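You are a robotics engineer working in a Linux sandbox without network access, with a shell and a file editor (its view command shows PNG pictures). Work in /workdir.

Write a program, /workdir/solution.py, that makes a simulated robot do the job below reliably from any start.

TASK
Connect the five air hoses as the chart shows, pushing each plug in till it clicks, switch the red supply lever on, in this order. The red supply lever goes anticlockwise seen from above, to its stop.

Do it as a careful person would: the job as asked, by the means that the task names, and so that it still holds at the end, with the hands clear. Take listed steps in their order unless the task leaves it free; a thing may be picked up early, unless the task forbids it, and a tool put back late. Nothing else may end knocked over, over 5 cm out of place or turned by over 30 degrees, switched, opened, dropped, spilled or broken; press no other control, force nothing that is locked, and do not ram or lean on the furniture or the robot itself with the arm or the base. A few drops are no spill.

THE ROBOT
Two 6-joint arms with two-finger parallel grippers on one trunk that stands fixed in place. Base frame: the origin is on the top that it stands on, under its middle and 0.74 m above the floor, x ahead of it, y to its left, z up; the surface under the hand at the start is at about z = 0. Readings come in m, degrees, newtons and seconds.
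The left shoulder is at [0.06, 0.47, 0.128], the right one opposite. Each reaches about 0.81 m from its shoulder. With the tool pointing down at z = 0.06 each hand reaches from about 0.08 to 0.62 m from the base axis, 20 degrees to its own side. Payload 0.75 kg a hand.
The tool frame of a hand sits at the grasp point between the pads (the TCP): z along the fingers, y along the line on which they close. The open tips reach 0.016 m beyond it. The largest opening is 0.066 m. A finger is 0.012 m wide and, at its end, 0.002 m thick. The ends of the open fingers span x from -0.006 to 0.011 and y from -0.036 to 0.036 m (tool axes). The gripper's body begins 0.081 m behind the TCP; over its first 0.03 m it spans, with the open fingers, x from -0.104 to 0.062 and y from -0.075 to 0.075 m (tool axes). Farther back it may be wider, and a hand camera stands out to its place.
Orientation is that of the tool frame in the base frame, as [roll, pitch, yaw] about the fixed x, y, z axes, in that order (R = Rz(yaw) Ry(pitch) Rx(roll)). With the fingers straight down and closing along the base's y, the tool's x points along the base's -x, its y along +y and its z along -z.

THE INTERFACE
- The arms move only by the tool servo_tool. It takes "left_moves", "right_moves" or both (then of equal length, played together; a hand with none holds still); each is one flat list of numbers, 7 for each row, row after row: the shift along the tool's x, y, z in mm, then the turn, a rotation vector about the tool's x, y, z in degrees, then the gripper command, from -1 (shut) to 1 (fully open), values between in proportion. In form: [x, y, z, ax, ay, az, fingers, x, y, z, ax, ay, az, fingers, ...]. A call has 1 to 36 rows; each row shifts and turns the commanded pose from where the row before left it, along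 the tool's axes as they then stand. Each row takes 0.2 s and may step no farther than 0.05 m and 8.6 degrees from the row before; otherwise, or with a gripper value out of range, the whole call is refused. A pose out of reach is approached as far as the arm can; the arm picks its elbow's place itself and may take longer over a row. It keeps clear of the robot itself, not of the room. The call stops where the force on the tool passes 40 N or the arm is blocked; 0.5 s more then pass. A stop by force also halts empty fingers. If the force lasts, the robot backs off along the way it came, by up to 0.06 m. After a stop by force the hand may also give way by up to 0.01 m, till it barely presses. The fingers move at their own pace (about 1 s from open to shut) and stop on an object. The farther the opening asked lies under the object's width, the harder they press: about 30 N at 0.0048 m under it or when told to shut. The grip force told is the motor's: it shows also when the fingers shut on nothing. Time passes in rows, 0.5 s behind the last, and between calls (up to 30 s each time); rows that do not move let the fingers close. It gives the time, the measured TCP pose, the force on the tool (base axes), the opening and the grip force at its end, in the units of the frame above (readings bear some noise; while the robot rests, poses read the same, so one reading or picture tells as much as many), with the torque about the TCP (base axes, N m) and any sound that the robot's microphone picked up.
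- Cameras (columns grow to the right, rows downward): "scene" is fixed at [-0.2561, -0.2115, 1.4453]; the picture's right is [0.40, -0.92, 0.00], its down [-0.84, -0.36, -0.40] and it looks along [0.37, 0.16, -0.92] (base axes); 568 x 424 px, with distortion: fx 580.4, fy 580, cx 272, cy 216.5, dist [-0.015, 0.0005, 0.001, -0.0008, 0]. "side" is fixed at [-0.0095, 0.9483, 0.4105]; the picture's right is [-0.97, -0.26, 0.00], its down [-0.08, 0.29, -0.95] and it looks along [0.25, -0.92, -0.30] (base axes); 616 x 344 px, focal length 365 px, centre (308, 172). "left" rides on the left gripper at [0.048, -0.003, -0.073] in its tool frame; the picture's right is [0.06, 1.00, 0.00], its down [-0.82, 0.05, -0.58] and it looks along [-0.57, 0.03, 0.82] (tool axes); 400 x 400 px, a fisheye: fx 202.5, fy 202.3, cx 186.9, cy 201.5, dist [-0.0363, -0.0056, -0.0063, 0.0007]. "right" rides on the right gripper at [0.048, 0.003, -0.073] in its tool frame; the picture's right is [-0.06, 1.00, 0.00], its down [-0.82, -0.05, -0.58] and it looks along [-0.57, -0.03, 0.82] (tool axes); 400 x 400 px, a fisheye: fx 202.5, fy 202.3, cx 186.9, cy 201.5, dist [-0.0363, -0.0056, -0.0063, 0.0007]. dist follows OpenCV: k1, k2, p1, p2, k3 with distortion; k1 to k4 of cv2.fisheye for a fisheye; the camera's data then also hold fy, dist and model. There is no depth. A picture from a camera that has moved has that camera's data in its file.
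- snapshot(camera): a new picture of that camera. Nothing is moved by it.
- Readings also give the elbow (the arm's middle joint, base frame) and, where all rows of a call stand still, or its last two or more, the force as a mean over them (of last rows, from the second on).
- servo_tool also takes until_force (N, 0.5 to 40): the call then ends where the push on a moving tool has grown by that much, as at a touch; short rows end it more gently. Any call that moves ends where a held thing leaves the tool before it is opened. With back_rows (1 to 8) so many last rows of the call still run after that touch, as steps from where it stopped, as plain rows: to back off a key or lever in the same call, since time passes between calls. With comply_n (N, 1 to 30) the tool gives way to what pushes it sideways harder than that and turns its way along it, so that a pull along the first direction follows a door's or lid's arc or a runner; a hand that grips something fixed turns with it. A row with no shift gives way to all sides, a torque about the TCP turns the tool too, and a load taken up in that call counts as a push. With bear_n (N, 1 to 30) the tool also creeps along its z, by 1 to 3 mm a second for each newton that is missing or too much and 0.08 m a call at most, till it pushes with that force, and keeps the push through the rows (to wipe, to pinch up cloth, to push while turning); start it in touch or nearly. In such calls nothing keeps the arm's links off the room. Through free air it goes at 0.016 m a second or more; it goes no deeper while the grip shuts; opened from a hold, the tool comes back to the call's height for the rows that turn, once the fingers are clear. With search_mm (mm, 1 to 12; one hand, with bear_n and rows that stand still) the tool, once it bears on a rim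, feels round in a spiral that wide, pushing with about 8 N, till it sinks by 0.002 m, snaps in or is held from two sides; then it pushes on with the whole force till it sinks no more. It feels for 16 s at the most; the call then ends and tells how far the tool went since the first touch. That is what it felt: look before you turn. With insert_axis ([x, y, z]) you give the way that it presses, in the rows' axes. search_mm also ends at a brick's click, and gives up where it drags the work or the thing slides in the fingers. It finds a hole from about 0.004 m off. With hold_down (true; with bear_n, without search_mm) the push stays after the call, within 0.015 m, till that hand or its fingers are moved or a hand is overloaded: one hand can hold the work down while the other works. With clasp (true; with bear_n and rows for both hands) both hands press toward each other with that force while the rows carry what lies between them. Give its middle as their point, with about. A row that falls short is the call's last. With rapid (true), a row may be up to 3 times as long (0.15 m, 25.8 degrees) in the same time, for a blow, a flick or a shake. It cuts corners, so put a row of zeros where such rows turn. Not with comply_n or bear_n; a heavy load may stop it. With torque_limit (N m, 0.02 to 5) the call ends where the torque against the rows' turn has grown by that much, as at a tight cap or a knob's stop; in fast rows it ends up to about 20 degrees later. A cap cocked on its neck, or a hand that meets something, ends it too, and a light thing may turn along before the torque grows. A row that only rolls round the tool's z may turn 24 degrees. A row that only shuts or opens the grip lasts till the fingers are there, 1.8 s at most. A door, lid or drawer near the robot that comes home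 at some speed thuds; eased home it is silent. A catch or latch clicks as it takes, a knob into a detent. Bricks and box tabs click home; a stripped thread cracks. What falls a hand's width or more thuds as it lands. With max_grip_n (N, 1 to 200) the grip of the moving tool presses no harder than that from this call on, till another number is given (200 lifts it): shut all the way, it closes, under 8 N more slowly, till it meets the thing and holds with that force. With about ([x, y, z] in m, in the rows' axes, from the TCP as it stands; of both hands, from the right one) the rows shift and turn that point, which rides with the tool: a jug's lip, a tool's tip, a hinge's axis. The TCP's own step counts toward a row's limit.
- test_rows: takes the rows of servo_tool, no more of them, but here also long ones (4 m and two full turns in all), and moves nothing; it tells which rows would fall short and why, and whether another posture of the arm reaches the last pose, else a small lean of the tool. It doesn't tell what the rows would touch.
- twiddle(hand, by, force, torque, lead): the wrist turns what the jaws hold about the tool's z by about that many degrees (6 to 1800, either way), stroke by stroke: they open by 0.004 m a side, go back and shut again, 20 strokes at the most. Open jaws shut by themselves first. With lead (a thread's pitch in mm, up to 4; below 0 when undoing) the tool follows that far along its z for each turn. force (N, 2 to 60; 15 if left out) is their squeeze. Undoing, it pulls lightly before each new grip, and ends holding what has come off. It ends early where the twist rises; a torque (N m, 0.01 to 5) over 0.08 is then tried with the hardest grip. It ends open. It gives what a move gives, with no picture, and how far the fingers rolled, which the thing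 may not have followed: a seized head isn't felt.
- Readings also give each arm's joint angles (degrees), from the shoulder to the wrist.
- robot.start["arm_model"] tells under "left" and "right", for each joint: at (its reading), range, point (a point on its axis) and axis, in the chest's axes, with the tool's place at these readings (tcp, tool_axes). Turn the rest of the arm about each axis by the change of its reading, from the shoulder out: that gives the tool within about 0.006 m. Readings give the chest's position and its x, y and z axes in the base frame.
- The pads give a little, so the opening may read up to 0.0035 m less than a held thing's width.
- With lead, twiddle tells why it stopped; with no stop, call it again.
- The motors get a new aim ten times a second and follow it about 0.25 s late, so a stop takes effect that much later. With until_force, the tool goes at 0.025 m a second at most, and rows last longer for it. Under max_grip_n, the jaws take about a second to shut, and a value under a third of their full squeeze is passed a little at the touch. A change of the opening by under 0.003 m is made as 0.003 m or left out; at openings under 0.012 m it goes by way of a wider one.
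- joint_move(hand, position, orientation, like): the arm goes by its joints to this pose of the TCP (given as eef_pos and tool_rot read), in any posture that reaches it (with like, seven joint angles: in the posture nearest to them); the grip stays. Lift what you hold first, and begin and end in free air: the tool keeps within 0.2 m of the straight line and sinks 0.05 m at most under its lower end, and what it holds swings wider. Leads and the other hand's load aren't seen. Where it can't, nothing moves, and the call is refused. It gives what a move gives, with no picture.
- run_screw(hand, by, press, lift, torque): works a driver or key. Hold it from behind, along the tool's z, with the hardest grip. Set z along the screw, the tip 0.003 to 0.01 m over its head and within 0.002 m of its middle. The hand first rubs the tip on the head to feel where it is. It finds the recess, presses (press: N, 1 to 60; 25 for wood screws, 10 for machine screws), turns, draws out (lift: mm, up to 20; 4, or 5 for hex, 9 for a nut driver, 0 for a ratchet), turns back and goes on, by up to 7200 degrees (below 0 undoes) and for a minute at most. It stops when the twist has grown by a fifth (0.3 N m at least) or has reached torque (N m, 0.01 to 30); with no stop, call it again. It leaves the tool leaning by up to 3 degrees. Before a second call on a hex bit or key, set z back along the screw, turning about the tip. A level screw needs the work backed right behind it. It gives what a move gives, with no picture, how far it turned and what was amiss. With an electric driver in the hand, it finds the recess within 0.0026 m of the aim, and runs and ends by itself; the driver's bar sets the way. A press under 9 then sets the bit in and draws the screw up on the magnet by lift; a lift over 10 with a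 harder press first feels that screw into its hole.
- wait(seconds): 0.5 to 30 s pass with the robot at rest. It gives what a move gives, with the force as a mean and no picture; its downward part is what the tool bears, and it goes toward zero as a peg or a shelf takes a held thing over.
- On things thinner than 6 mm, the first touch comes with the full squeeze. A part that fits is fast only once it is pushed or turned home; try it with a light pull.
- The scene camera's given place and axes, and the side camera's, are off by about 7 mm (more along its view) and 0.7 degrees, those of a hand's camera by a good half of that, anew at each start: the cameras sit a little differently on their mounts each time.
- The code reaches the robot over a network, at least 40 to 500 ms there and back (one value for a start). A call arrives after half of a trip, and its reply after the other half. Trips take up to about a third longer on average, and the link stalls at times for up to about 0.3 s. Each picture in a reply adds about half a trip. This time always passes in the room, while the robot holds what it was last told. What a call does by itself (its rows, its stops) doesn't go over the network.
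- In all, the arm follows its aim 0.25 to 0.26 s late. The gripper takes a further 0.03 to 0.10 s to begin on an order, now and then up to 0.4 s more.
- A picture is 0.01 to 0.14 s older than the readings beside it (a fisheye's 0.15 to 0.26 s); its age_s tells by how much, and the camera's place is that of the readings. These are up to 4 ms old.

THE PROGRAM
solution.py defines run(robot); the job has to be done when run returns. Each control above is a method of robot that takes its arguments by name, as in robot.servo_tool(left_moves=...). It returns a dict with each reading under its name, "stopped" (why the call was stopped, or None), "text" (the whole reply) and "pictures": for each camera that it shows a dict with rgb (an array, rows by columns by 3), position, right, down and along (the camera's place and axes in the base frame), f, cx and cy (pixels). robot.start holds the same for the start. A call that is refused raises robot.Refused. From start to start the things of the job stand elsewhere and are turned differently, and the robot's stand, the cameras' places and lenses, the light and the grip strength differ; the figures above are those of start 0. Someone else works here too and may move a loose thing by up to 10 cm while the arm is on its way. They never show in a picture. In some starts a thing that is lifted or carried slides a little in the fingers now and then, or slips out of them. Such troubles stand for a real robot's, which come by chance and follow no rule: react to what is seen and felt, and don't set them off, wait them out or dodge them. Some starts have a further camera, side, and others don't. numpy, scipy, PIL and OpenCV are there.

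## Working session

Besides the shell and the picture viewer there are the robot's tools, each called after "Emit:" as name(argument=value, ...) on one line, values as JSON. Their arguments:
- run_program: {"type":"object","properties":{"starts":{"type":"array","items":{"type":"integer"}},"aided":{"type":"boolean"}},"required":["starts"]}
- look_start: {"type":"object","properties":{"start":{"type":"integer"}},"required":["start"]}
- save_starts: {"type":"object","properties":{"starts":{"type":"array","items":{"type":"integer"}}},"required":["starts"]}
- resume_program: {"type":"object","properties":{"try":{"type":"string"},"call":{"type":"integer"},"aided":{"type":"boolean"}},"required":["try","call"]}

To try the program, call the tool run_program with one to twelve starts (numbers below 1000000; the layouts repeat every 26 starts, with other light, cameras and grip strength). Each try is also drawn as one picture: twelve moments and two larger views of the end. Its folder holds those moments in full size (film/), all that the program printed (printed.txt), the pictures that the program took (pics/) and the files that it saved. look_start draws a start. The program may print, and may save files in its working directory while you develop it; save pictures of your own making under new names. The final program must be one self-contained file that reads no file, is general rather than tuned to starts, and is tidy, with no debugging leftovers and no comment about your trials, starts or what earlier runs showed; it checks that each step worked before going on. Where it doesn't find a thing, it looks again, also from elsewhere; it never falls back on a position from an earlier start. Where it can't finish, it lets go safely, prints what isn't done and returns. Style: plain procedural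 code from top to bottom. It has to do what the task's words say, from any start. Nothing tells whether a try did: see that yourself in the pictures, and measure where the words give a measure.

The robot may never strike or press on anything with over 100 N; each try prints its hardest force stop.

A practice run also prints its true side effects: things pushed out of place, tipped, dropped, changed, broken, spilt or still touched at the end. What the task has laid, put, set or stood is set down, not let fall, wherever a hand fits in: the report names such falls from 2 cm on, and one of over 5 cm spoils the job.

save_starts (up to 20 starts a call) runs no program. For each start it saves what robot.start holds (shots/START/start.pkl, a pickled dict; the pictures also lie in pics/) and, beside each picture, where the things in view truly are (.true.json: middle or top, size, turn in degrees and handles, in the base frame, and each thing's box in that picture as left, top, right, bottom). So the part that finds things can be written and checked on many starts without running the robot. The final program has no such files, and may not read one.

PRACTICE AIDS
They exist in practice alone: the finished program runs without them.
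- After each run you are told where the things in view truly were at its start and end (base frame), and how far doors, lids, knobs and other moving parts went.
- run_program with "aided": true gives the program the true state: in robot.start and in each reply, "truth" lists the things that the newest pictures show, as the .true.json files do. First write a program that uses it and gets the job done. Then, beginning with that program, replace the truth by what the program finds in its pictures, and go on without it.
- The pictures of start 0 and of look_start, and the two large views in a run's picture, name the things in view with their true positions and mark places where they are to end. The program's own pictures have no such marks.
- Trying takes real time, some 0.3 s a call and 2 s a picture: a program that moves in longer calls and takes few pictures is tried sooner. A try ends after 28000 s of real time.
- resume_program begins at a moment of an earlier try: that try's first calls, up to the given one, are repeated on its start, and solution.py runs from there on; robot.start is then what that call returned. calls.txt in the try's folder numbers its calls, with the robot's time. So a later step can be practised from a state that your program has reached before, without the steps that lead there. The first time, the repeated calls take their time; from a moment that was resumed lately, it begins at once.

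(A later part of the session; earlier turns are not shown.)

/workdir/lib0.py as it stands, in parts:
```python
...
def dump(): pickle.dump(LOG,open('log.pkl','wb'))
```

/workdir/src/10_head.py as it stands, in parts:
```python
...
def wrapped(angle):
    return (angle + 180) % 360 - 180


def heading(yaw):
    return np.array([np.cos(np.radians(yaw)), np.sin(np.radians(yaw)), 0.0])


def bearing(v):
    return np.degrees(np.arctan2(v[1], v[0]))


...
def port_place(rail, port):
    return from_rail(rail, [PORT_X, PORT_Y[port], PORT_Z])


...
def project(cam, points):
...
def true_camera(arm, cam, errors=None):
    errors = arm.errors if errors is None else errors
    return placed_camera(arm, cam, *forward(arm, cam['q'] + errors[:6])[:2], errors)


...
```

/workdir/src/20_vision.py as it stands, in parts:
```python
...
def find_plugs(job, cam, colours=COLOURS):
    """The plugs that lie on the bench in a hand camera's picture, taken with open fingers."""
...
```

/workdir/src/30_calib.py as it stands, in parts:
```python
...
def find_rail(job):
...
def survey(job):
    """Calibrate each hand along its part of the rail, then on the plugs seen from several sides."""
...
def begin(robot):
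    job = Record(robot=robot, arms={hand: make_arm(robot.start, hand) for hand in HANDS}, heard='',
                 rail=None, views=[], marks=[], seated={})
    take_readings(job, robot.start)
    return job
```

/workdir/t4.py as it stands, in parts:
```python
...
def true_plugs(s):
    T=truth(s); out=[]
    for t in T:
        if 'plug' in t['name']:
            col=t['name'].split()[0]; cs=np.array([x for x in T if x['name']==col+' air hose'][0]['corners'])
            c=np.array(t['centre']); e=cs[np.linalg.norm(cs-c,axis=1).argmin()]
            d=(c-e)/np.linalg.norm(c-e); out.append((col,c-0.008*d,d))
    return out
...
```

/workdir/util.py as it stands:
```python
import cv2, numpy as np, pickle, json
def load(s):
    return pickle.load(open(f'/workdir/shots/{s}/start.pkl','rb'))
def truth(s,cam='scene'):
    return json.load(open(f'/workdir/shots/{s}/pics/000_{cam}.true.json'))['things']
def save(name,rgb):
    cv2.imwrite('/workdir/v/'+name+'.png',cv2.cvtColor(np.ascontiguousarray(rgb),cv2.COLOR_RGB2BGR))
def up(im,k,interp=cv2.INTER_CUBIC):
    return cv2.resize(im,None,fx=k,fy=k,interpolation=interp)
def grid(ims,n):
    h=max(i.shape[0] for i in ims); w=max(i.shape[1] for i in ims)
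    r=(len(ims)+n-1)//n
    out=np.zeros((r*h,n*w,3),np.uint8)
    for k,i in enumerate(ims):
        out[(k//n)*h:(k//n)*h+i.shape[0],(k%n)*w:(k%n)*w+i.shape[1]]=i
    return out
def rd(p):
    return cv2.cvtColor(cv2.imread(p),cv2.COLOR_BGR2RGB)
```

Emit:
run_program(starts=[0,3,5,12], aided=true)

```text
start 0: the program ran to its end; ended at 60 s after 41 calls; force stops 0; side effects: none; picture: runs/009_start0/film.png
truly, at the start (base frame, m): green air hose middle [0.302, 0.149, 0.003]; green hose plug middle [0.281, 0.33, 0.008], turned 100.0 degrees; green hose plug middle [0.316, -0.033, 0.008], turned -90.0 degrees; blue air hose middle [0.259, -0.111, 0.007]; blue hose plug middle [0.277, 0.071, 0.008], turned 177.0 degrees; blue hose plug middle [0.215, -0.289, 0.008], turned -14.0 degrees; yellow air hose middle [0.125, 0.202, 0.003]; yellow hose plug middle [0.167, 0.38, 0.008], turned 33.0 degrees; yellow hose plug middle [0.083, 0.023, 0.008], turned 47.0 degrees; red air hose middle [0.266, 0.301, 0.003]; red hose plug middle [0.271, 0.484, 0.008], turned 57.0 degrees; red hose plug middle [0.261, 0.119, 0.008], turned 42.0 degrees; black air hose middle [0.265, -0.135, 0.003]; black hose plug middle [0.25, 0.046, 0.008], turned 128.0 degrees; black hose plug middle [0.284, -0.315, 0.008], turned 79.0 degrees; red supply lever middle [0.419, 0.155, 0.09], turned to 0.0 degrees (shut 0.0, open 90.0)
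truly, at the end (base frame, m): green air hose middle [0.302, 0.149, 0.003]; green hose plug middle [0.281, 0.33, 0.008], turned 100.0 degrees; green hose plug middle [0.316, -0.033, 0.008], turned -90.0 degrees; blue air hose middle [0.259, -0.111, 0.007]; blue hose plug middle [0.277, 0.071, 0.008], turned 177.0 degrees; blue hose plug middle [0.215, -0.289, 0.008], turned -14.0 degrees; yellow air hose middle [0.125, 0.202, 0.003]; yellow hose plug middle [0.167, 0.38, 0.008], turned 33.0 degrees; yellow hose plug middle [0.083, 0.023, 0.008], turned 47.0 degrees; red air hose middle [0.266, 0.301, 0.003]; red hose plug middle [0.271, 0.484, 0.008], turned 57.0 degrees; red hose plug middle [0.261, 0.119, 0.008], turned 42.0 degrees; black air hose middle [0.265, -0.135, 0.003]; black hose plug middle [0.25, 0.046, 0.008], turned 128.0 degrees; black hose plug middle [0.284, -0.315, 0.008], turned 79.0 degrees; red supply lever middle [0.419, 0.155, 0.09], turned to 0.0 degrees (shut 0.0, open 90.0)
truly, parts that move: red supply lever turns from 0 (shut) to 90 (open) degrees: 0 at the start, 0 to 0 on the way, 0 at the end
cpu 7 wall 77 calls 42

start 3: the program ran to its end; ended at 70 s after 41 calls; force stops 0; side effects: none; picture: runs/009_start3/film.png
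truly, at the start (base frame, m): green air hose middle [0.271, 0.136, 0.003]; green hose plug middle [0.253, 0.318, 0.008], turned 107.0 degrees; green hose plug middle [0.28, -0.046, 0.008], turned 48.0 degrees; blue air hose middle [0.285, -0.288, 0.003]; blue hose plug middle [0.261, -0.106, 0.008], turned 75.0 degrees; blue hose plug middle [0.31, -0.469, 0.008], turned 45.0 degrees; yellow air hose middle [0.133, 0.109, 0.003]; yellow hose plug middle [0.113, 0.289, 0.008], turned 140.0 degrees; yellow hose plug middle [0.202, -0.058, 0.008], turned -156.0 degrees; red air hose middle [0.274, 0.296, 0.003]; red hose plug middle [0.256, 0.478, 0.008], turned 62.0 degrees; red hose plug middle [0.291, 0.114, 0.008], turned 41.0 degrees; black air hose middle [0.146, -0.182, 0.009]; black hose plug middle [0.223, -0.02, 0.009], turned 58.0 degrees; black hose plug middle [0.108, -0.36, 0.008], turned -3.0 degrees; red supply lever middle [0.369, 0.105, 0.09], turned to 0.0 degrees (shut 0.0, open 90.0)
truly, at the end (base frame, m): green air hose middle [0.271, 0.136, 0.003]; green hose plug middle [0.253, 0.318, 0.008], turned 107.0 degrees; green hose plug middle [0.28, -0.046, 0.008], turned 48.0 degrees; blue air hose middle [0.285, -0.288, 0.003]; blue hose plug middle [0.261, -0.106, 0.008], turned 75.0 degrees; blue hose plug middle [0.31, -0.469, 0.008], turned 45.0 degrees; yellow air hose middle [0.133, 0.109, 0.003]; yellow hose plug middle [0.113, 0.289, 0.008], turned 140.0 degrees; yellow hose plug middle [0.202, -0.058, 0.008], turned -156.0 degrees; red air hose middle [0.274, 0.296, 0.003]; red hose plug middle [0.256, 0.478, 0.008], turned 62.0 degrees; red hose plug middle [0.291, 0.114, 0.008], turned 41.0 degrees; black air hose middle [0.146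, -0.182, 0.009]; black hose plug middle [0.223, -0.02, 0.009], turned 58.0 degrees; black hose plug middle [0.108, -0.36, 0.008], turned -3.0 degrees; red supply lever middle [0.369, 0.105, 0.09], turned to 0.0 degrees (shut 0.0, open 90.0)
truly, parts that move: red supply lever turns from 0 (shut) to 90 (open) degrees: 0 at the start, 0 to 0 on the way, 0 at the end
cpu 7 wall 83 calls 42

start 5: the program ran to its end; ended at 63 s after 43 calls; force stops 0; side effects: none; picture: runs/009_start5/film.png
truly, at the start (base frame, m): green air hose middle [0.303, 0.268, 0.003]; green hose plug middle [0.281, 0.45, 0.008], turned 136.0 degrees; green hose plug middle [0.324, 0.087, 0.008], turned 135.0 degrees; blue air hose middle [0.122, -0.114, 0.003]; blue hose plug middle [0.123, 0.069, 0.008], turned 66.0 degrees; blue hose plug middle [0.12, -0.297, 0.008], turned 36.0 degrees; yellow air hose middle [0.166, 0.13, 0.003]; yellow hose plug middle [0.182, 0.312, 0.008], turned 41.0 degrees; yellow hose plug middle [0.15, -0.052, 0.008], turned 55.0 degrees; red air hose middle [0.301, 0.184, 0.004]; red hose plug middle [0.305, 0.367, 0.008], turned 90.0 degrees; red hose plug middle [0.297, 0.001, 0.008], turned 46.0 degrees; black air hose middle [0.324, -0.205, 0.003]; black hose plug middle [0.341, -0.023, 0.008], turned 90.0 degrees; black hose plug middle [0.306, -0.387, 0.008], turned 32.0 degrees; red supply lever middle [0.419, 0.155, 0.09], turned to 0.0 degrees (shut 0.0, open 90.0)
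truly, at the end (base frame, m): green air hose middle [0.303, 0.268, 0.003]; green hose plug middle [0.281, 0.45, 0.008], turned 136.0 degrees; green hose plug middle [0.324, 0.087, 0.008], turned 135.0 degrees; blue air hose middle [0.122, -0.114, 0.003]; blue hose plug middle [0.123, 0.069, 0.008], turned 66.0 degrees; blue hose plug middle [0.12, -0.297, 0.008], turned 36.0 degrees; yellow air hose middle [0.166, 0.13, 0.003]; yellow hose plug middle [0.182, 0.312, 0.008], turned 41.0 degrees; yellow hose plug middle [0.15, -0.052, 0.008], turned 55.0 degrees; red air hose middle [0.301, 0.184, 0.004]; red hose plug middle [0.305, 0.367, 0.008], turned 90.0 degrees; red hose plug middle [0.297, 0.001, 0.008], turned 46.0 degrees; black air hose middle [0.324, -0.205, 0.003]; black hose plug middle [0.341, -0.023, 0.008], turned 90.0 degrees; black hose plug middle [0.306, -0.387, 0.008], turned 32.0 degrees; red supply lever middle [0.419, 0.155, 0.09], turned to 0.0 degrees (shut 0.0, open 90.0)
truly, parts that move: red supply lever turns from 0 (shut) to 90 (open) degrees: 0 at the start, 0 to 0 on the way, 0 at the end
cpu 7 wall 79 calls 44

start 12: the program ran to its end; ended at 65 s after 41 calls; force stops 0; side effects: none; picture: runs/009_start12/film.png
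truly, at the start (base frame, m): green air hose middle [0.218, 0.233, 0.003]; green hose plug middle [0.235, 0.415, 0.008], turned 90.0 degrees; green hose plug middle [0.201, 0.051, 0.008], turned 32.0 degrees; blue air hose middle [0.184, -0.305, 0.003]; blue hose plug middle [0.185, -0.122, 0.008], turned 67.0 degrees; blue hose plug middle [0.183, -0.488, 0.008], turned 37.0 degrees; yellow air hose middle [0.2, 0.346, 0.003]; yellow hose plug middle [0.236, 0.525, 0.008], turned 35.0 degrees; yellow hose plug middle [0.163, 0.166, 0.008], turned 49.0 degrees; red air hose middle [0.041, 0.133, 0.003]; red hose plug middle [0.011, 0.313, 0.008], turned 69.0 degrees; red hose plug middle [0.07, -0.048, 0.008], turned 54.0 degrees; black air hose middle [0.125, -0.172, 0.003]; black hose plug middle [0.126, 0.011, 0.008], turned 95.0 degrees; black hose plug middle [0.124, -0.355, 0.008], turned 37.0 degrees; red supply lever middle [0.319, 0.155, 0.09], turned to 0.0 degrees (shut 0.0, open 90.0)
truly, at the end (base frame, m): green air hose middle [0.218, 0.233, 0.003]; green hose plug middle [0.235, 0.415, 0.008], turned 90.0 degrees; green hose plug middle [0.201, 0.051, 0.008], turned 32.0 degrees; blue air hose middle [0.184, -0.305, 0.003]; blue hose plug middle [0.185, -0.122, 0.008], turned 67.0 degrees; blue hose plug middle [0.183, -0.488, 0.008], turned 37.0 degrees; yellow air hose middle [0.2, 0.346, 0.003]; yellow hose plug middle [0.236, 0.525, 0.008], turned 35.0 degrees; yellow hose plug middle [0.163, 0.166, 0.008], turned 49.0 degrees; red air hose middle [0.041, 0.133, 0.003]; red hose plug middle [0.011, 0.313, 0.008], turned 69.0 degrees; red hose plug middle [0.07, -0.048, 0.008], turned 54.0 degrees; black air hose middle [0.125, -0.172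, 0.003]; black hose plug middle [0.126, 0.011, 0.008], turned 95.0 degrees; black hose plug middle [0.124, -0.355, 0.008], turned 37.0 degrees; red supply lever middle [0.319, 0.155, 0.09], turned to 0.0 degrees (shut 0.0, open 90.0)
truly, parts that move: red supply lever turns from 0 (shut) to 90 (open) degrees: 0 at the start, 0 to 0 on the way, 0 at the end
cpu 7 wall 77 calls 42
```

```bash
cd /workdir && cat > replay.py <<'EOF'
import pickle, numpy as np
class End(Exception): pass
class Replay:
    class Refused(Exception): pass
    def __init__(s, folder, stop=None, loose=False):
        s.log = pickle.load(open(f'/workdir/runs/{folder}/log.pkl','rb')); s.start = s.log[0][2]; s.i = 0; s.stop = stop or len(s.log); s.truth = s.start.get('truth'); s.loose=loose
    def __getattr__(s, name):
        def call(**k):
            s.i += 1
            if s.i >= s.stop: raise End('end of log')
            n, kk, out = s.log[s.i]
            if n != name:
                if s.loose and name!='snapshot': s.i-=1; return s.last
                if s.loose:
                    while s.log[s.i][0]!='snapshot': s.i+=1
                    n,kk,out=s.log[s.i]
                else: raise End(f'call {s.i}: {name} but log has {n}')
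            if n!='snapshot': s.last=out
            if out.get('truth'): s.truth = out['truth']
            return out
        return call
EOF
cat > t9.py <<'EOF'
import sys; from util import *; from replay import *; from core import *
from t4 import true_plugs
np.set_printoptions(precision=1,suppress=True,linewidth=200)
for f in sys.argv[1:]:
    s=int(f.split('start')[1])%26
    r=Replay(f); job=begin(r); find_rail(job); r0=job.rail.copy(); pics=survey(job)
    piv=np.array([t for t in truth(s) if 'lever' in t['name']][0]['pivot'])
    print(f,'rough',(r0[:2]-piv[:2])*1000,r0[2].round(1),'fine',(job.rail[:2]-piv[:2])*1000,job.rail[2].round(2))
    for a in job.arms.values(): print(' ',a.hand,np.degrees(a.errors[:6]),a.errors[6:9]*1000,np.degrees(a.errors[9:]))
    TP=true_plugs(s)
    print('  marks',[ (lambda e:(e*1000).round(1).tolist())(min((m-P for _,P,_ in TP),key=np.linalg.norm)[:2]) for m in job.marks])
    ports=[port_place(job.rail,p) for p in range(10)]; places=np.array(ports+job.marks)
    for v in job.views:
        c=true_camera(job.arms[v.cam['hand']],v.cam); e=project(c,places[v.marks])-v.pixels
        print('   ',v.cam['hand'][0],v.marks,np.hypot(*e.T))
    ims=[]
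    for c in pics:
        c=true_camera(job.arms[c['hand']],c); im=c['rgb'].copy(); pl=find_plugs(job,c)
        im=(im*(0.55+0.45*c['free'][...,None])).astype(np.uint8)
        for p in pl:
            a,b=project(c,[p.place,p.place+0.029*heading(p.yaw)]).round().astype(int); cv2.line(im,tuple(a.tolist()),tuple(b.tolist()),(255,0,255),1); cv2.circle(im,tuple(a.tolist()),2,(255,255,255),1)
            e,dy=min(((np.linalg.norm(p.place-P),wrapped(p.yaw-bearing(d))) for k,P,d in TP if k==p.colour))
            if e>0.004 or abs(dy)>10: print('    bad',len(ims),p.colour,(p.place*1000),'e %.1f dy %.0f mis %.2f vis %.2f sure %.2f raised %.1f'%(e*1000,dy,p.misfit,p.visible,p.sure,p.raised*1000))
        ims.append(im)
    save('sv_'+f,grid(ims,5))
EOF
python3 t9.py 009_start0 009_start3 009_start5 009_start12
```

```text
009_start0 rough [  8. -19.] 0.0 fine [-0.3  1.3] 0.58
  left [-1.2 -0.2  0.2  1.9  0.4  0.7] [ 3.3 -4.4  1.2] [ 1.  -0.5 -0. ]
  right [-0.  -0.2 -0.2  1.3 -1.2 -0.5] [ 3.2 -1.4  2.7] [ 0.   0.1 -0. ]
  marks [[0.8, 1.2], [0.4, 0.1], [1.9, 0.6], [-1.5, 0.7], [-3.0, 0.8], [-1.6, -1.4], [1.7, 1.6], [3.3, -1.0], [4.0, 2.6], [4.3, 2.0]]
    l [3, 4] [0.4 0.2]
    l [4, 5, 6] [0.2 1.2 1.1]
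    l [2, 3] [0.3 0.2]
    l [0, 1] [0.6 0.9]
    l [1, 2, 3, 4] [0.7 0.2 0.2 0.2]
    l [1, 2, 3] [0.3 0.1 0.6]
    r [7, 8] [0.5 0.2]
    r [5, 6, 7] [0.1 0.6 1. ]
    r [9] [0.4]
    r [6, 7, 8, 9] [0.4 0.2 0.1 0.2]
    r [8] [0.2]
    l [10, 11, 12] [0.3 0.3 0.3]
    l [10] [0.3]
    l [10, 11] [0.4 0.4]
    l [13, 14] [0.3 0.3]
    l [13, 15, 14] [0.1 0.4 0.2]
    l [16, 10, 15, 11, 12] [0.4 0.3 0.3 0.3 0.5]
    l [16, 13, 10, 17, 15, 11, 12] [0.2 0.2 0.3 0.4 0.2 0.4 0.3]
    l [13, 10, 17, 15, 11, 12] [0.2 0.2 0.4 0.5 0.1 0.2]
    l [13, 16, 10, 15, 17, 11] [0.6 0.6 0.7 0.3 1.  0.1]
    l [13, 16, 10, 17, 15, 11, 14, 12] [0.3 0.6 0.3 0.3 0.2 0.4 0.4 0.8]
    r [10, 11, 18] [0.5 0.7 1.2]
    r [16, 10] [0.3 0.4]
    r [19] [0.5]
    r [19, 17, 18] [0.2 0.5 0.3]
    r [10] [0.3]
    r [16, 10, 19, 17, 12] [0.3 0.3 0.3 0.5 0.6]
    r [16, 19, 17, 18] [0.2 0.3 0.3 0.5]
    r [19, 17, 18] [0.3 0.4 1.1]
    r [16, 19, 10, 17, 11, 18] [0.5 0.1 0.5 0.5 0.4 0.2]
    bad 8 green [316.9 -20.7   8. ] e 4.4 dy 3 mis 0.11 vis 1.00 sure 0.41 raised -1.6
    bad 10 black [ 287.9 -301.7    8. ] e 6.6 dy -0 mis 0.18 vis 1.00 sure 0.90 raised 4.7
    bad 12 blue [ 221.7 -279.3    8. ] e 5.1 dy 2 mis 0.07 vis 1.00 sure 0.99 raised -1.0
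    bad 12 black [ 289.2 -302.8    8. ] e 6.7 dy -0 mis 0.27 vis 1.00 sure 0.99 raised 16.5
    bad 13 blue [ 221.  -279.2    8. ] e 4.5 dy 2 mis 0.05 vis 1.00 sure 0.91 raised -3.4
    bad 13 black [ 287.7 -304.4    8. ] e 4.6 dy 0 mis 0.17 vis 1.00 sure 0.76 raised 8.1
    bad 15 blue [ 220.7 -278.7    8. ] e 4.5 dy 4 mis 0.10 vis 1.00 sure 0.59 raised -3.4
    bad 16 blue [ 221.2 -278.9    8. ] e 4.8 dy 2 mis 0.09 vis 1.00 sure 0.70 raised -2.4
    bad 16 black [ 288.3 -303.5    8. ] e 5.6 dy -1 mis 0.09 vis 1.00 sure 0.76 raised 0.1
    bad 17 blue [ 220.8 -279.4    8. ] e 4.3 dy 1 mis 0.07 vis 1.00 sure 0.65 raised -6.3
    bad 18 blue [ 221.4 -279.3    8. ] e 4.8 dy 2 mis 0.05 vis 1.00 sure 0.51 raised -0.3
    bad 18 yellow [88.1 28.2  8. ] e 4.3 dy 2 mis 0.11 vis 1.00 sure 0.24 raised -0.9
    bad 18 black [ 288.5 -304.6    8. ] e 5.1 dy -1 mis 0.07 vis 1.00 sure 0.55 raised -1.1
    bad 18 black [252.4  32.4   8. ] e 6.1 dy 2 mis 0.25 vis 1.00 sure 0.40 raised -1.3
009_start3 rough [-1.  2.] 0.0 fine [-1.5 -1. ] 0.29
  left [-1.4 -0.1 -0.   3.1  1.1 -0.4] [ 1.7 -4.3 -4.9] [ 0.1 -0.1 -0. ]
  right [-0.3  0.6 -0.7  0.8  0.3  0.9] [ 2.5 -0.1 -4. ] [ 0.7 -0.  -0.5]
  marks [[0.2, -0.5], [0.1, -0.3], [-1.1, -1.0], [-3.0, -1.0], [-2.4, -2.9], [-4.4, -0.8], [0.5, 0.3], [2.2, -1.9], [0.2, 1.8], [3.7, 0.7]]
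    l [3, 4] [0.9 0.1]
    l [4, 5, 6] [0.5 0.6 0.3]
    l [2, 3] [0.3 0.5]
    l [0, 1] [0.6 0.7]
    l [1, 2, 3, 4] [0.7 0.2 0.2 0.5]
    l [2, 3] [0.2 0.7]
    r [7, 8] [0.6 0.5]
    r [5, 6, 7] [0.3 0.7 0.4]
    r [9] [0.8]
    r [6, 7, 8] [0.2 0.5 0.2]
    r [8] [0.3]
    l [10] [0.5]
    l [11, 10, 12] [0.4 0.2 0.6]
    l [11, 13, 12] [0.5 0.4 0.3]
    l [13] [0.3]
    l [13, 14, 12, 15] [0.1 0.3 0.4 0.2]
    l [10, 16, 14, 12] [0.2 0.5 0.3 0.4]
    l [11, 16, 14, 12] [0.1 0.6 0.7 0.5]
    l [13, 10, 16, 14, 12, 15, 17] [0.4 0.2 0.1 0.3 0.2 0.1 0.4]
    l [13, 14, 12] [0.3 0.3 0.4]
    l [13, 11, 10, 14, 16, 12, 15, 17] [0.2 0.4 0.4 0.5 1.  0.2 0.1 0.6]
    r [10] [0.3]
    r [18] [0.2]
    r [11, 16] [0.5 0.5]
    r [11, 10, 16] [0.3 0.3 0.4]
    r [10, 18, 16] [0.2 0.7 0.2]
    r [18, 10, 17] [0.3 0.1 0.4]
    r [11, 10, 18, 16, 12, 19, 17] [0.1 0.4 0.4 0.3 0.6 0.  1.2]
    bad 4 red [252.2 469.5   8. ] e 4.4 dy -1 mis 0.10 vis 1.00 sure 0.73 raised -3.1
    bad 4 black [49.3  4.4  8. ] e 172.3 dy -144 mis 0.29 vis 0.71 sure 0.33 raised -0.3
    bad 7 yellow [111.4 277.6   8. ] e 4.1 dy 1 mis 0.13 vis 1.00 sure 0.69 raised -2.7
    bad 7 red [252.2 468.8   8. ] e 4.5 dy 3 mis 0.11 vis 1.00 sure 0.47 raised -1.5
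    bad 8 yellow [110.9 277.8   8. ] e 4.2 dy -0 mis 0.07 vis 1.00 sure 0.18 raised -0.7
    bad 8 red [251.4 470.2   8. ] e 5.2 dy 1 mis 0.09 vis 0.83 sure 0.80 raised -1.6
    bad 8 black [-76.3 437.1   8. ] e 549.6 dy 100 mis 0.27 vis 0.57 sure 0.30 raised -0.9
    bad 9 red [252.2 468.9   8. ] e 4.5 dy 5 mis 0.12 vis 1.00 sure 0.42 raised -1.8
    bad 15 black [ 108.1 -361.6    8. ] e 9.6 dy -8 mis 0.17 vis 0.69 sure 0.38 raised -0.8
    bad 16 blue [ 309.9 -456.7    8. ] e 4.4 dy -1 mis 0.11 vis 1.00 sure 0.44 raised -1.4
    bad 17 black [221.6 -29.1   8. ] e 4.9 dy 16 mis 0.18 vis 1.00 sure 0.27 raised -0.0
    bad 17 black [ 112.6 -351.     8. ] e 4.4 dy 9 mis 0.22 vis 1.00 sure 0.68 raised -2.1
    bad 18 black [222.3 -31.6   8. ] e 6.9 dy 22 mis 0.20 vis 1.00 sure 0.29 raised -0.4
009_start5 rough [-15. -23.] 0.0 fine [-7.5  2.6] 0.16
  left [ 1.  -0.2  0.2 -3.   1.3 -0.9] [ 5.7 -1.8 -3.1] [ 0.4 -0.2  0.2]
  right [ 0.2  0.  -0.3  0.9  1.1 -2.6] [-2.2  0.6  2.5] [-0.1 -0.5 -0.4]
  marks [[-7.4, 3.4], [-7.4, 3.7], [-7.7, 3.0], [-7.9, 1.9], [-7.1, 2.6], [-7.0, 2.7], [-6.8, 4.0], [-6.5, 2.5], [-3.7, 3.1], [-4.4, 6.0]]
    l [3, 4] [0.3 0.5]
    l [4, 5, 6] [0.4 0.8 0.9]
    l [2, 3] [0.5 0.1]
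    l [0, 1] [1.2 1.6]
    l [1, 2, 3, 4] [0.1 0.4 0.7 0.5]
    l [1, 2, 3] [0.3 0.2 0.2]
    r [7, 8] [1.2 0.4]
    r [5, 6, 7] [0.2 0.2 1. ]
    r [9] [1.7]
    r [6, 7, 8] [0.4 0.3 0.4]
    r [8, 9] [0.2 0.7]
    l [10] [0.5]
    l [11] [0.4]
    l [12] [0.1]
    l [13, 12] [0.6 0.4]
    l [13, 14, 15, 12] [0.4 0.8 0.1 0.4]
    l [10, 14, 15, 11, 16] [0.3 0.9 0.1 0.2 0.7]
    l [10, 14, 17, 15, 11, 12, 16] [0.1 0.3 0.3 0.2 0.2 0.1 0.3]
    l [10, 13, 14, 17, 15, 11, 12] [0.4 0.5 0.5 0.5 0.7 0.3 0.6]
    l [13, 14, 15, 17, 12, 11] [0.1 0.2 0.3 0.5 0.2 0.2]
    l [10, 13, 14, 15, 17, 12, 11, 16] [0.2 0.4 0.2 0.1 0.2 0.4 0.1 0.6]
    r [11, 16] [0.1 0.1]
    r [18, 17, 19, 16] [0.4 0.4 0.  0.5]
    r [10, 18, 17, 11] [0.8 0.6 0.6 0.4]
    r [18, 14, 17, 11, 16, 19] [0.8 0.7 0.4 0.2 0.2 0.5]
    r [18, 14, 17, 16, 19] [0.4 0.8 0.3 0.1 0.5]
    r [18, 17, 11] [0.9 0.4 0.4]
    r [10, 18, 14, 17, 11, 19, 16] [0.5 0.2 0.4 0.  0.4 0.7 0.7]
    bad 0 green [316.2  98.    8. ] e 7.6 dy 1 mis 0.05 vis 1.00 sure 0.86 raised -3.2
    bad 1 red [289.7  12.4   8. ] e 8.1 dy -1 mis 0.06 vis 1.00 sure 0.99 raised 1.0
    bad 2 green [316.2  98.3   8. ] e 7.7 dy 1 mis 0.09 vis 0.72 sure 0.45 raised -6.8
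    bad 2 red [297.3 362.3   8. ] e 8.4 dy 1 mis 0.09 vis 1.00 sure 0.90 raised -8.6
    bad 2 red [290.2  10.9   8. ] e 7.1 dy -2 mis 0.05 vis 0.76 sure 1.00 raised 0.8
    bad 3 green [274.  444.7   8. ] e 8.3 dy 1 mis 0.13 vis 1.00 sure 0.87 raised -13.9
    bad 3 red [297.5 362.2   8. ] e 8.2 dy 1 mis 0.07 vis 1.00 sure 1.00 raised -3.3
    bad 4 green [274.3 443.4   8. ] e 7.7 dy 0 mis 0.10 vis 1.00 sure 0.75 raised -5.9
    bad 4 green [315.5  92.    8. ] e 8.1 dy -6 mis 0.08 vis 0.67 sure 0.69 raised 0.2
    bad 4 blue [115.8  61.8   8. ] e 7.2 dy -3 mis 0.10 vis 1.00 sure 0.52 raised -3.6
    bad 4 yellow [174.6 306.7   8. ] e 7.4 dy -1 mis 0.06 vis 1.00 sure 0.96 raised 1.9
    bad 4 red [297.5 361.6   8. ] e 8.0 dy 3 mis 0.09 vis 1.00 sure 0.28 raised -0.5
    bad 5 green [316.3  98.2   8. ] e 7.6 dy 1 mis 0.06 vis 1.00 sure 0.66 raised -2.9
    bad 5 blue [116.7  64.3   8. ] e 7.1 dy 0 mis 0.06 vis 1.00 sure 0.86 raised -3.9
    bad 5 yellow [174.4 306.6   8. ] e 7.5 dy 2 mis 0.12 vis 1.00 sure 0.83 raised -4.7
    bad 5 red [289.8  12.8   8. ] e 8.2 dy -1 mis 0.09 vis 1.00 sure 0.50 raised 1.4
    bad 5 black [332.4 -25.9   8. ] e 9.2 dy 2 mis 0.10 vis 1.00 sure 0.92 raised -1.2
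    bad 6 green [315.7  98.2   8. ] e 8.1 dy 2 mis 0.09 vis 1.00 sure 0.57 raised -3.6
    bad 6 blue [116.2  63.8   8. ] e 7.3 dy -2 mis 0.09 vis 1.00 sure 0.71 raised -5.7
    bad 6 yellow [144. -41.   8.] e 7.2 dy -1 mis 0.07 vis 1.00 sure 0.81 raised 1.8
    bad 6 yellow [174.3 306.5   8. ] e 7.5 dy -2 mis 0.16 vis 1.00 sure 0.49 raised -3.5
    bad 6 red [289.3  12.8   8. ] e 8.6 dy -1 mis 0.06 vis 1.00 sure 0.80 raised 1.2
    bad 6 red [296.6 361.5   8. ] e 8.7 dy -3 mis 0.14 vis 1.00 sure 0.43 raised -2.1
    bad 6 black [332.7 -26.8   8. ] e 8.5 dy -0 mis 0.14 vis 1.00 sure 0.83 raised 3.8
    bad 7 green [315.   98.2   8. ] e 8.8 dy -0 mis 0.06 vis 1.00 sure 0.56 raised -1.8
    bad 7 green [273.  443.3   8. ] e 9.0 dy -2 mis 0.13 vis 1.00 sure 0.45 raised -2.0
    bad 7 blue [115.8  64.1   8. ] e 7.9 dy -0 mis 0.05 vis 1.00 sure 0.78 raised -3.0
    bad 7 yellow [143.7 -40.9   8. ] e 7.6 dy -1 mis 0.07 vis 1.00 sure 0.85 raised 1.0
    bad 7 yellow [173.4 306.2   8. ] e 8.3 dy 1 mis 0.11 vis 1.00 sure 0.76 raised -3.3
    bad 7 red [289.   12.7   8. ] e 8.8 dy -1 mis 0.08 vis 1.00 sure 0.72 raised -0.0
    bad 7 red [296.1 361.    8. ] e 9.1 dy 1 mis 0.09 vis 1.00 sure 0.62 raised -1.4
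    bad 8 green [274.1 443.8   8. ] e 8.0 dy 2 mis 0.09 vis 1.00 sure 0.75 raised -5.2
    bad 8 blue [116.3  63.6   8. ] e 7.1 dy -1 mis 0.10 vis 1.00 sure 0.31 raised -2.6
    bad 8 yellow [174.8 306.9   8. ] e 7.2 dy -1 mis 0.05 vis 1.00 sure 0.82 raised -0.9
    bad 8 red [297.1 362.1   8. ] e 8.5 dy 1 mis 0.06 vis 1.00 sure 0.82 raised 1.0
    bad 8 red [289.8  13.    8. ] e 8.2 dy -1 mis 0.11 vis 1.00 sure 0.57 raised -2.2
    bad 9 green [315.3  98.6   8. ] e 8.6 dy 0 mis 0.09 vis 1.00 sure 0.36 raised -1.2
    bad 9 green [273.9 443.    8. ] e 8.1 dy 3 mis 0.12 vis 1.00 sure 0.35 raised -2.0
    bad 9 blue [116.5  63.9   8. ] e 7.1 dy -1 mis 0.08 vis 1.00 sure 0.36 raised -1.3
    bad 9 yellow [174.5 306.8   8. ] e 7.4 dy -0 mis 0.06 vis 1.00 sure 0.49 raised -0.3
    bad 9 yellow [144.4 -40.8   8. ] e 7.0 dy -4 mis 0.07 vis 1.00 sure 0.49 raised -0.1
    bad 9 red [289.6  12.9   8. ] e 8.4 dy -3 mis 0.07 vis 1.00 sure 0.49 raised -0.7
    bad 9 red [296.9 361.3   8. ] e 8.4 dy 3 mis 0.06 vis 1.00 sure 0.45 raised -0.9
    bad 9 black [333.4 -25.2   8. ] e 8.9 dy -5 mis 0.13 vis 1.00 sure 0.42 raised -1.1
    bad 10 red [289.4  12.8   8. ] e 8.5 dy -1 mis 0.08 vis 0.70 sure 0.92 raised -5.7
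    bad 11 green [315.3  99.1   8. ] e 8.8 dy 0 mis 0.12 vis 0.77 sure 0.88 raised -7.3
    bad 11 red [289.6  12.7   8. ] e 8.3 dy -1 mis 0.06 vis 1.00 sure 0.99 raised -1.5
    bad 11 black [333.3 -26.9   8. ] e 7.9 dy 1 mis 0.13 vis 1.00 sure 0.44 raised 3.6
    bad 12 black [ 304.3 -372.3    8. ] e 7.2 dy -3 mis 0.24 vis 1.00 sure 0.98 raised 12.2
    bad 13 blue [ 117.1 -285.9    8. ] e 4.5 dy 2 mis 0.06 vis 1.00 sure 0.94 raised -1.5
    bad 13 yellow [144.4 -40.9   8. ] e 7.0 dy 2 mis 0.10 vis 1.00 sure 0.70 raised -3.8
    bad 13 black [ 302.5 -373.1    8. ] e 7.4 dy 1 mis 0.14 vis 1.00 sure 0.97 raised 3.8
    bad 13 black [333.7 -27.7   8. ] e 7.2 dy 2 mis 0.12 vis 1.00 sure 0.81 raised 0.4
    bad 14 green [315.9 100.2   8. ] e 8.9 dy 0 mis 0.11 vis 1.00 sure 0.72 raised -6.4
    bad 14 blue [ 117.1 -284.7    8. ] e 5.3 dy 1 mis 0.07 vis 1.00 sure 0.85 raised -3.9
    bad 14 yellow [144.5 -42.    8. ] e 6.4 dy 0 mis 0.08 vis 1.00 sure 0.94 raised 1.1
    bad 14 red [289.7  13.2   8. ] e 8.4 dy -0 mis 0.09 vis 1.00 sure 0.85 raised -1.9
    bad 15 blue [ 116.  -284.4    8. ] e 6.3 dy 1 mis 0.09 vis 1.00 sure 0.65 raised -2.4
    bad 15 blue [115.4  62.6   8. ] e 7.7 dy 0 mis 0.07 vis 1.00 sure 0.81 raised -3.6
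    bad 15 yellow [143.9 -42.    8. ] e 7.0 dy -0 mis 0.07 vis 1.00 sure 0.88 raised 2.0
    bad 15 red [289.3  12.8   8. ] e 8.6 dy -1 mis 0.06 vis 1.00 sure 0.85 raised 0.0
    bad 15 black [333.5 -27.    8. ] e 7.7 dy 1 mis 0.16 vis 1.00 sure 0.94 raised 3.5
    bad 15 black [ 302.2 -371.4    8. ] e 9.0 dy -1 mis 0.08 vis 1.00 sure 0.74 raised -0.3
    bad 16 blue [ 116.5 -285.2    8. ] e 5.4 dy 1 mis 0.06 vis 1.00 sure 0.81 raised -2.1
    bad 16 blue [115.1  62.9   8. ] e 8.1 dy 0 mis 0.09 vis 1.00 sure 0.72 raised -4.6
    bad 16 yellow [143.8 -41.7   8. ] e 7.1 dy -0 mis 0.07 vis 1.00 sure 0.78 raised 0.4
    bad 16 black [333.1 -26.9   8. ] e 8.1 dy 2 mis 0.10 vis 1.00 sure 0.80 raised 0.1
    bad 16 black [ 301.7 -371.6    8. ] e 9.0 dy 1 mis 0.11 vis 1.00 sure 0.92 raised 0.6
    bad 17 blue [ 116.7 -287.2    8. ] e 4.1 dy 2 mis 0.11 vis 1.00 sure 0.69 raised -6.1
    bad 17 yellow [144.9 -41.6   8. ] e 6.2 dy -1 mis 0.12 vis 1.00 sure 0.47 raised -2.3
    bad 17 red [289.7  14.    8. ] e 8.8 dy 0 mis 0.13 vis 1.00 sure 0.42 raised -2.3
    bad 17 black [ 303.5 -375.6    8. ] e 4.8 dy 1 mis 0.22 vis 1.00 sure 0.92 raised 7.5
    bad 18 green [315.2 100.1   8. ] e 9.4 dy 4 mis 0.12 vis 1.00 sure 0.32 raised -1.1
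    bad 18 blue [ 116.9 -286.3    8. ] e 4.4 dy 2 mis 0.05 vis 1.00 sure 0.63 raised -0.0
    bad 18 blue [115.9  62.6   8. ] e 7.3 dy 2 mis 0.08 vis 1.00 sure 0.47 raised -0.7
    bad 18 yellow [144.1 -41.4   8. ] e 7.0 dy 1 mis 0.07 vis 1.00 sure 0.40 raised -0.9
    bad 18 red [289.7  13.9   8. ] e 8.8 dy 4 mis 0.10 vis 1.00 sure 0.34 raised -1.4
    bad 18 black [ 302.9 -374.5    8. ] e 6.1 dy 1 mis 0.07 vis 1.00 sure 0.73 raised -0.5
    bad 18 black [333.6 -28.7   8. ] e 6.9 dy 7 mis 0.15 vis 1.00 sure 0.50 raised -0.8
009_start12 rough [3. 1.] 0.0 fine [ 0.1 -2.6] 0.06
  left [-0.4  0.  -0.   1.  -0.4  0.4] [ 0.3 -0.8  7.8] [-0.2  0.1 -0.2]
  right [ 0.4  0.3 -0.3 -1.4 -0.5 -0.1] [ 2.8 -3.7  0.9] [ 0.3 -0.1  0.2]
  marks [[0.9, -1.3], [0.1, -1.2], [-0.2, -2.7], [1.0, -1.3], [0.7, -1.8], [0.9, -0.8], [0.6, -1.7], [0.6, -1.1], [3.3, 0.7], [2.5, -0.2]]
    l [3, 4] [0.4 0.3]
    l [4, 5, 6] [0.3 1.  0.9]
    l [2, 3] [0.3 0.2]
    l [0, 1] [1.3 1.6]
    l [1, 2, 3, 4] [0.9 0.4 0.2 0.1]
    l [1, 2, 3] [0.1 0.1 0.5]
    r [7, 8] [0.7 0.2]
    r [5, 6, 7] [0.3 0.3 0.8]
    r [9] [0.4]
    r [6, 7, 8, 9] [0.2 0.5 0.3 0.4]
    r [8] [0.]
    l [10] [0.4]
    l [11, 10] [0.6 0.5]
    l [11, 10] [0.6 0.4]
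    l [10] [0.4]
    l [10, 12, 13] [0.7 0.3 0.3]
    l [10, 13, 14] [0.1 0.2 0.9]
    l [11, 10, 15, 13] [0.4 0.8 0.1 0.5]
    l [11, 16, 17, 10, 15, 14] [0.1 0.5 0.7 0.3 0.3 1.1]
    l [16, 11, 10, 13, 14] [0.4 0.3 0.3 0.3 0.5]
    l [11, 16, 17, 10, 12, 15, 13, 14] [0.3 0.3 0.1 0.6 0.4 0.9 0.6 0.8]
    r [11, 17, 15] [1.6 0.1 0.5]
    r [11, 17] [0.2 0.4]
    r [17] [0.3]
    r [17, 15] [0.1 0.6]
    r [11, 17, 15, 14] [0.7 0.1 0.3 0.4]
    r [11, 17, 15, 18] [0.2 0.3 0.1 0.8]
    r [11, 17, 10, 15, 18, 14] [0.5 0.1 0.7 0.1 0.8 0.4]
    r [17, 15, 14] [0.4 1.4 0.8]
    r [19, 17, 15, 18, 14] [0.  0.3 0.3 1.3 0.9]
    bad 8 black [ 46.8 -13.7   8. ] e 80.9 dy 179 mis 0.29 vis 0.82 sure 0.22 raised -0.7
    bad 10 black [127.4  -1.    8. ] e 4.2 dy 3 mis 0.26 vis 1.00 sure 0.97 raised 6.7
    bad 12 black [ 146.6 -420.6    8. ] e 77.0 dy -126 mis 0.23 vis 1.00 sure 0.44 raised 49.0
    bad 12 black [ 128.3 -346.6    8. ] e 4.3 dy -1 mis 0.23 vis 1.00 sure 0.54 raised 10.2
    bad 16 black [ 128.  -344.2    8. ] e 4.9 dy -3 mis 0.14 vis 1.00 sure 0.87 raised -0.1
    bad 16 black [ 161.6 -440.4    8. ] e 100.6 dy 16 mis 0.27 vis 0.72 sure 0.31 raised 0.4
    bad 17 red [ 67.4 -36.1   8. ] e 4.2 dy 3 mis 0.11 vis 1.00 sure 0.36 raised -1.6
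    bad 17 black [ 128.4 -348.1    8. ] e 4.6 dy 2 mis 0.23 vis 1.00 sure 0.86 raised 4.6
    bad 17 black [127.7  -1.4   8. ] e 4.7 dy -4 mis 0.15 vis 1.00 sure 0.60 raised -1.3
    bad 18 black [ 128.2 -348.6    8. ] e 4.5 dy 1 mis 0.16 vis 1.00 sure 0.72 raised 0.7
    bad 18 black [127.2  -1.5   8. ] e 4.7 dy 1 mis 0.17 vis 1.00 sure 0.57 raised -0.5
```

View /workdir/v/sv_009_start3.png

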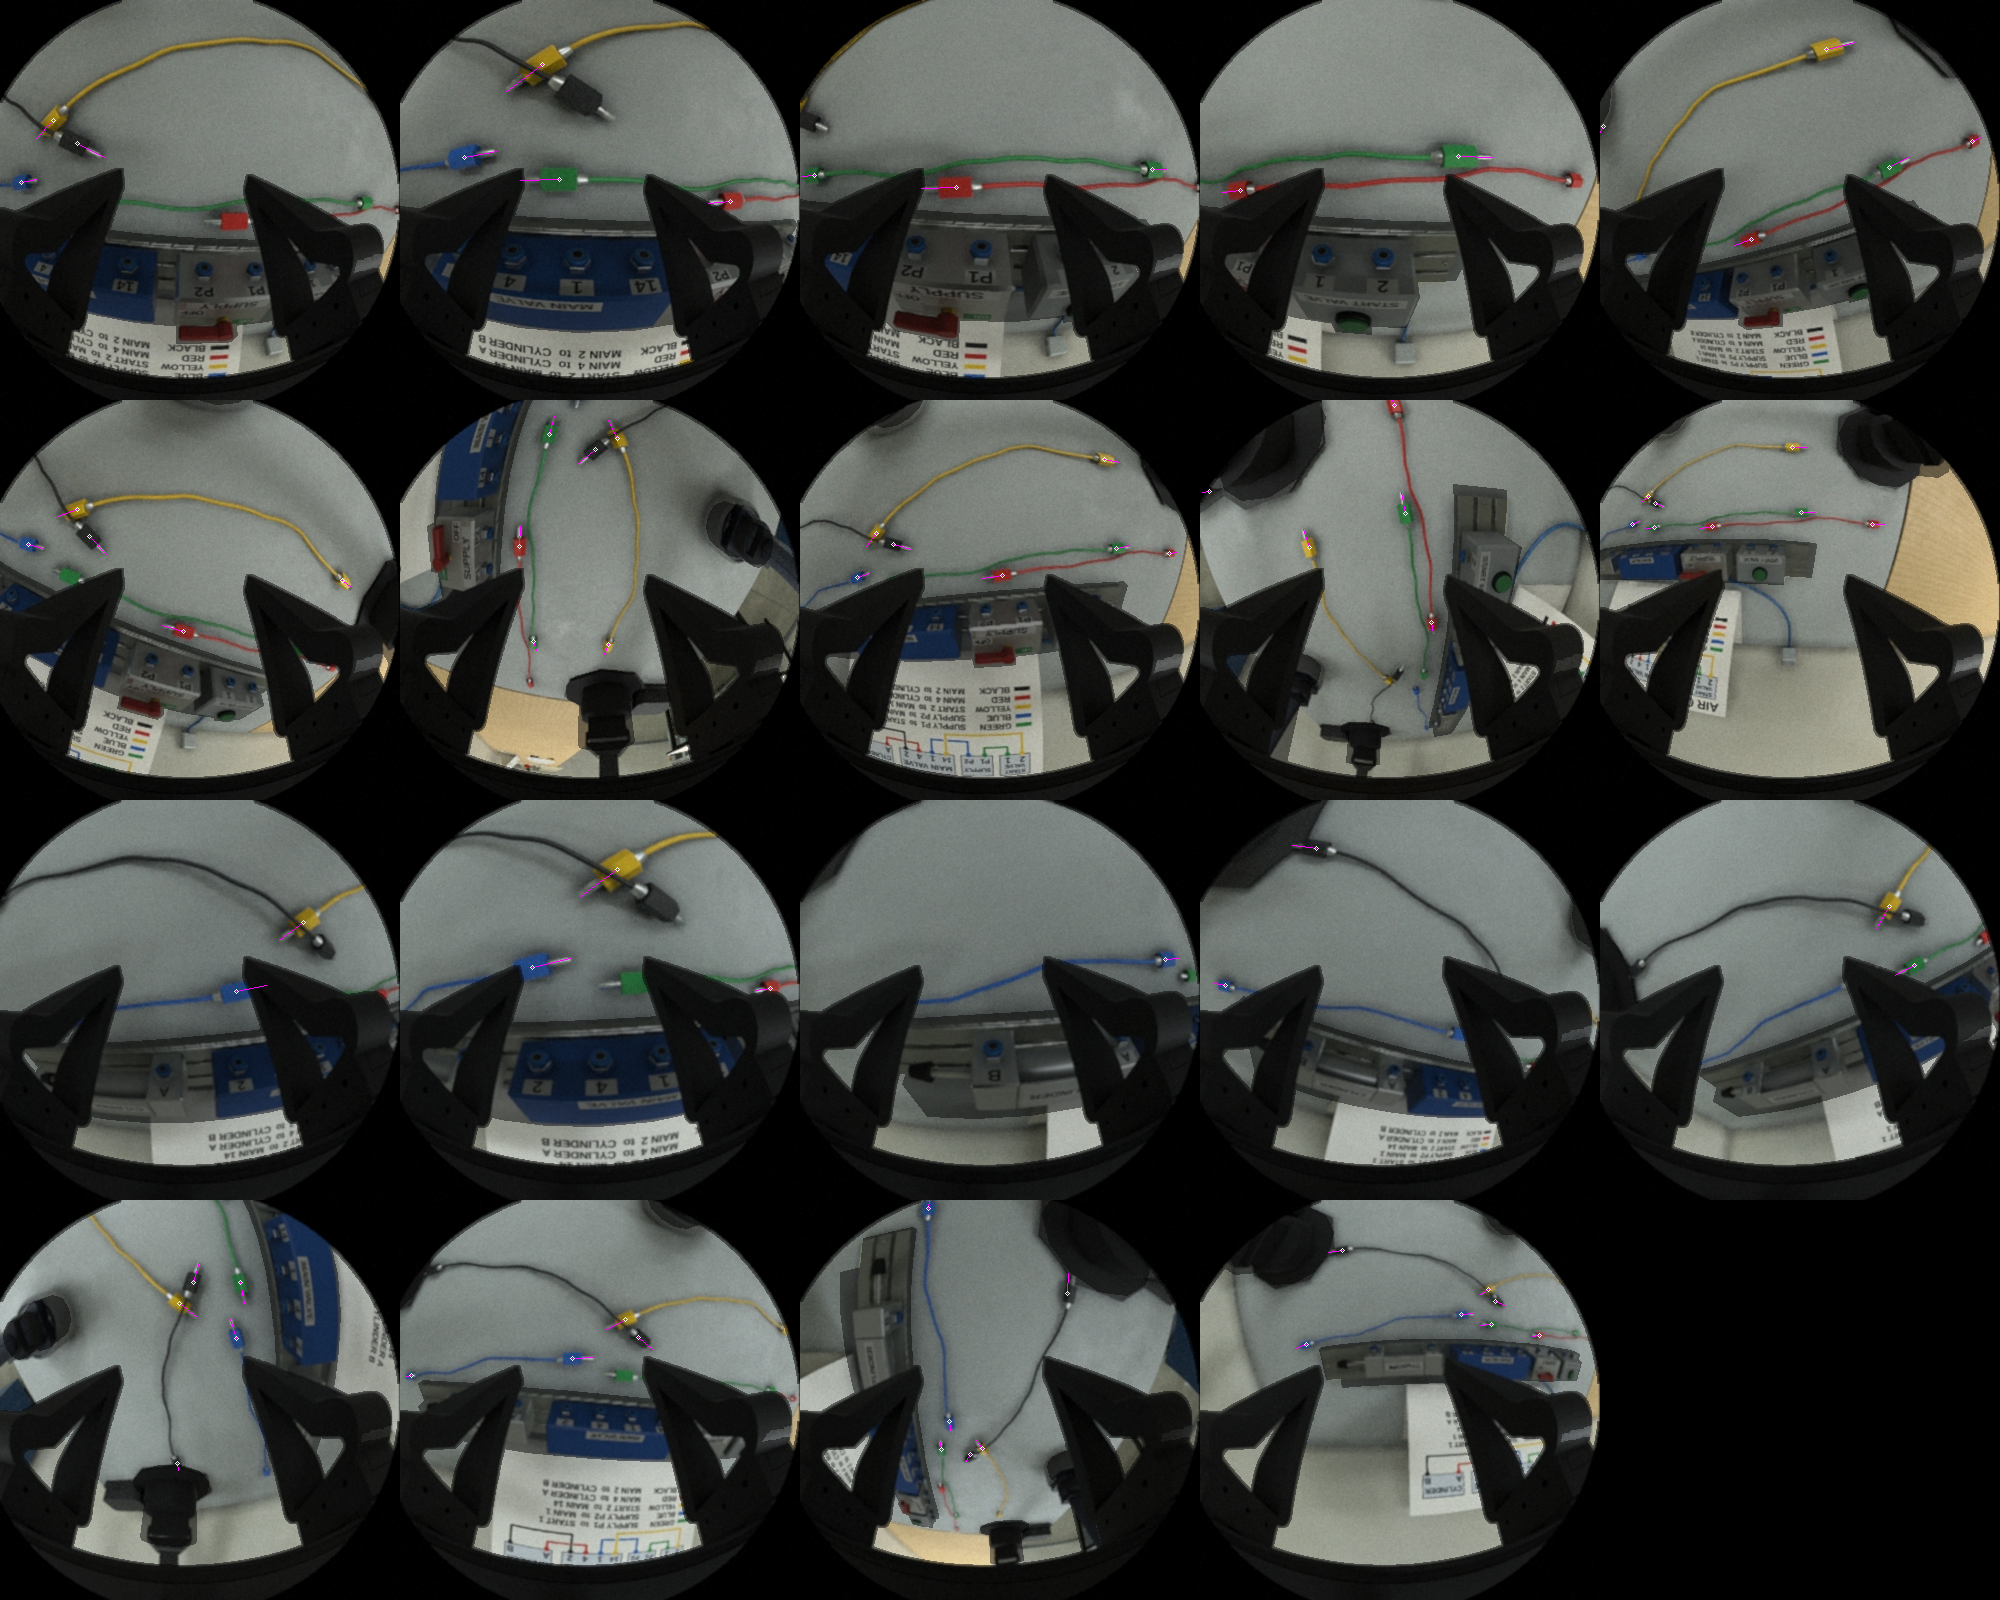

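```bash
cd /workdir && cat > t10.py <<'EOF'
import sys; from util import *; from replay import *; from core import *
r=Replay('009_start3'); job=begin(r); find_rail(job); pics=survey(job)
pickle.dump((pics,{k:v for k,v in vars(job).items() if k!='robot'}),open('j3.pkl','wb'))
ims=[]
for i in (1,11):
    c=true_camera(job.arms[pics[i]['hand']],pics[i]); find_plugs(job,c)
    a=c['rgb'][:200,100:320]; m=(c['maps']['black']*c['free'])[:200,100:320]
    ims+=[up(a,2),up(np.repeat((m*255).astype(np.uint8)[...,None],3,2),2)]
for n in ('031','040'):
    ims.append(up(rd(f'runs/007_start1/pics/{n}_left.png')[110:310,85:305],2))
save('a',grid(ims,2))
EOF
python3 t10.py; sed -n '/^def run/,$p' runs/007_start1/solution.py
```

```text
def run(robot):
    init(robot)
    h='left'
    m=pickle.load(open('/workdir/m1.pkl','rb'))
    S[h].update(p=np.array([0.33,0.07,0.048]),R=down(),g=-1)
    cmd=np.array([0.335,0.0803,0.0528])
    go(h,cmd-[0.035,0,0]); r=go(h,cmd,extra=Z(-1),tag='pre',step=0.012)
    for k in range(5):
        r=go(h,S[h]['p']+[0.004,0,0],tag='fw',extra=Z(-1)); s=snap(h,'push'); print(pl(s))
    p0,R0=S[h]['p'].copy(),S[h]['R'].copy()
    q=ik(m,p0,R0,np.radians(r[h+'_joint angles'])[JOINTS]); J=fk(m,q)[2]
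    for k in range(1,11):
        F=np.array([3.*k,0,0]); T=np.cross(R0@[-0.021,0,0.008],F)
        d=J@((J.T@np.r_[F,T])/K)
        p,R=pose(S['r'],h)
        if k==1: pm=p
        r=go(h,p0+d[:3]+[p[0]-pm[0],0,0],Rot.from_rotvec(d[3:]).as_matrix()@R0,tag='F%d'%(3*k),extra=Z(-1)); s=snap(h,'push'); print(pl(s),np.round(d,3),r[h+'_torque'])
        ex=[l for l in r['text'].split('\n') if not l.startswith(('left','right','chest','time'))]
        if ex: print(ex,[k for k in r if not k.startswith(('left','right'))])
    dump()
```

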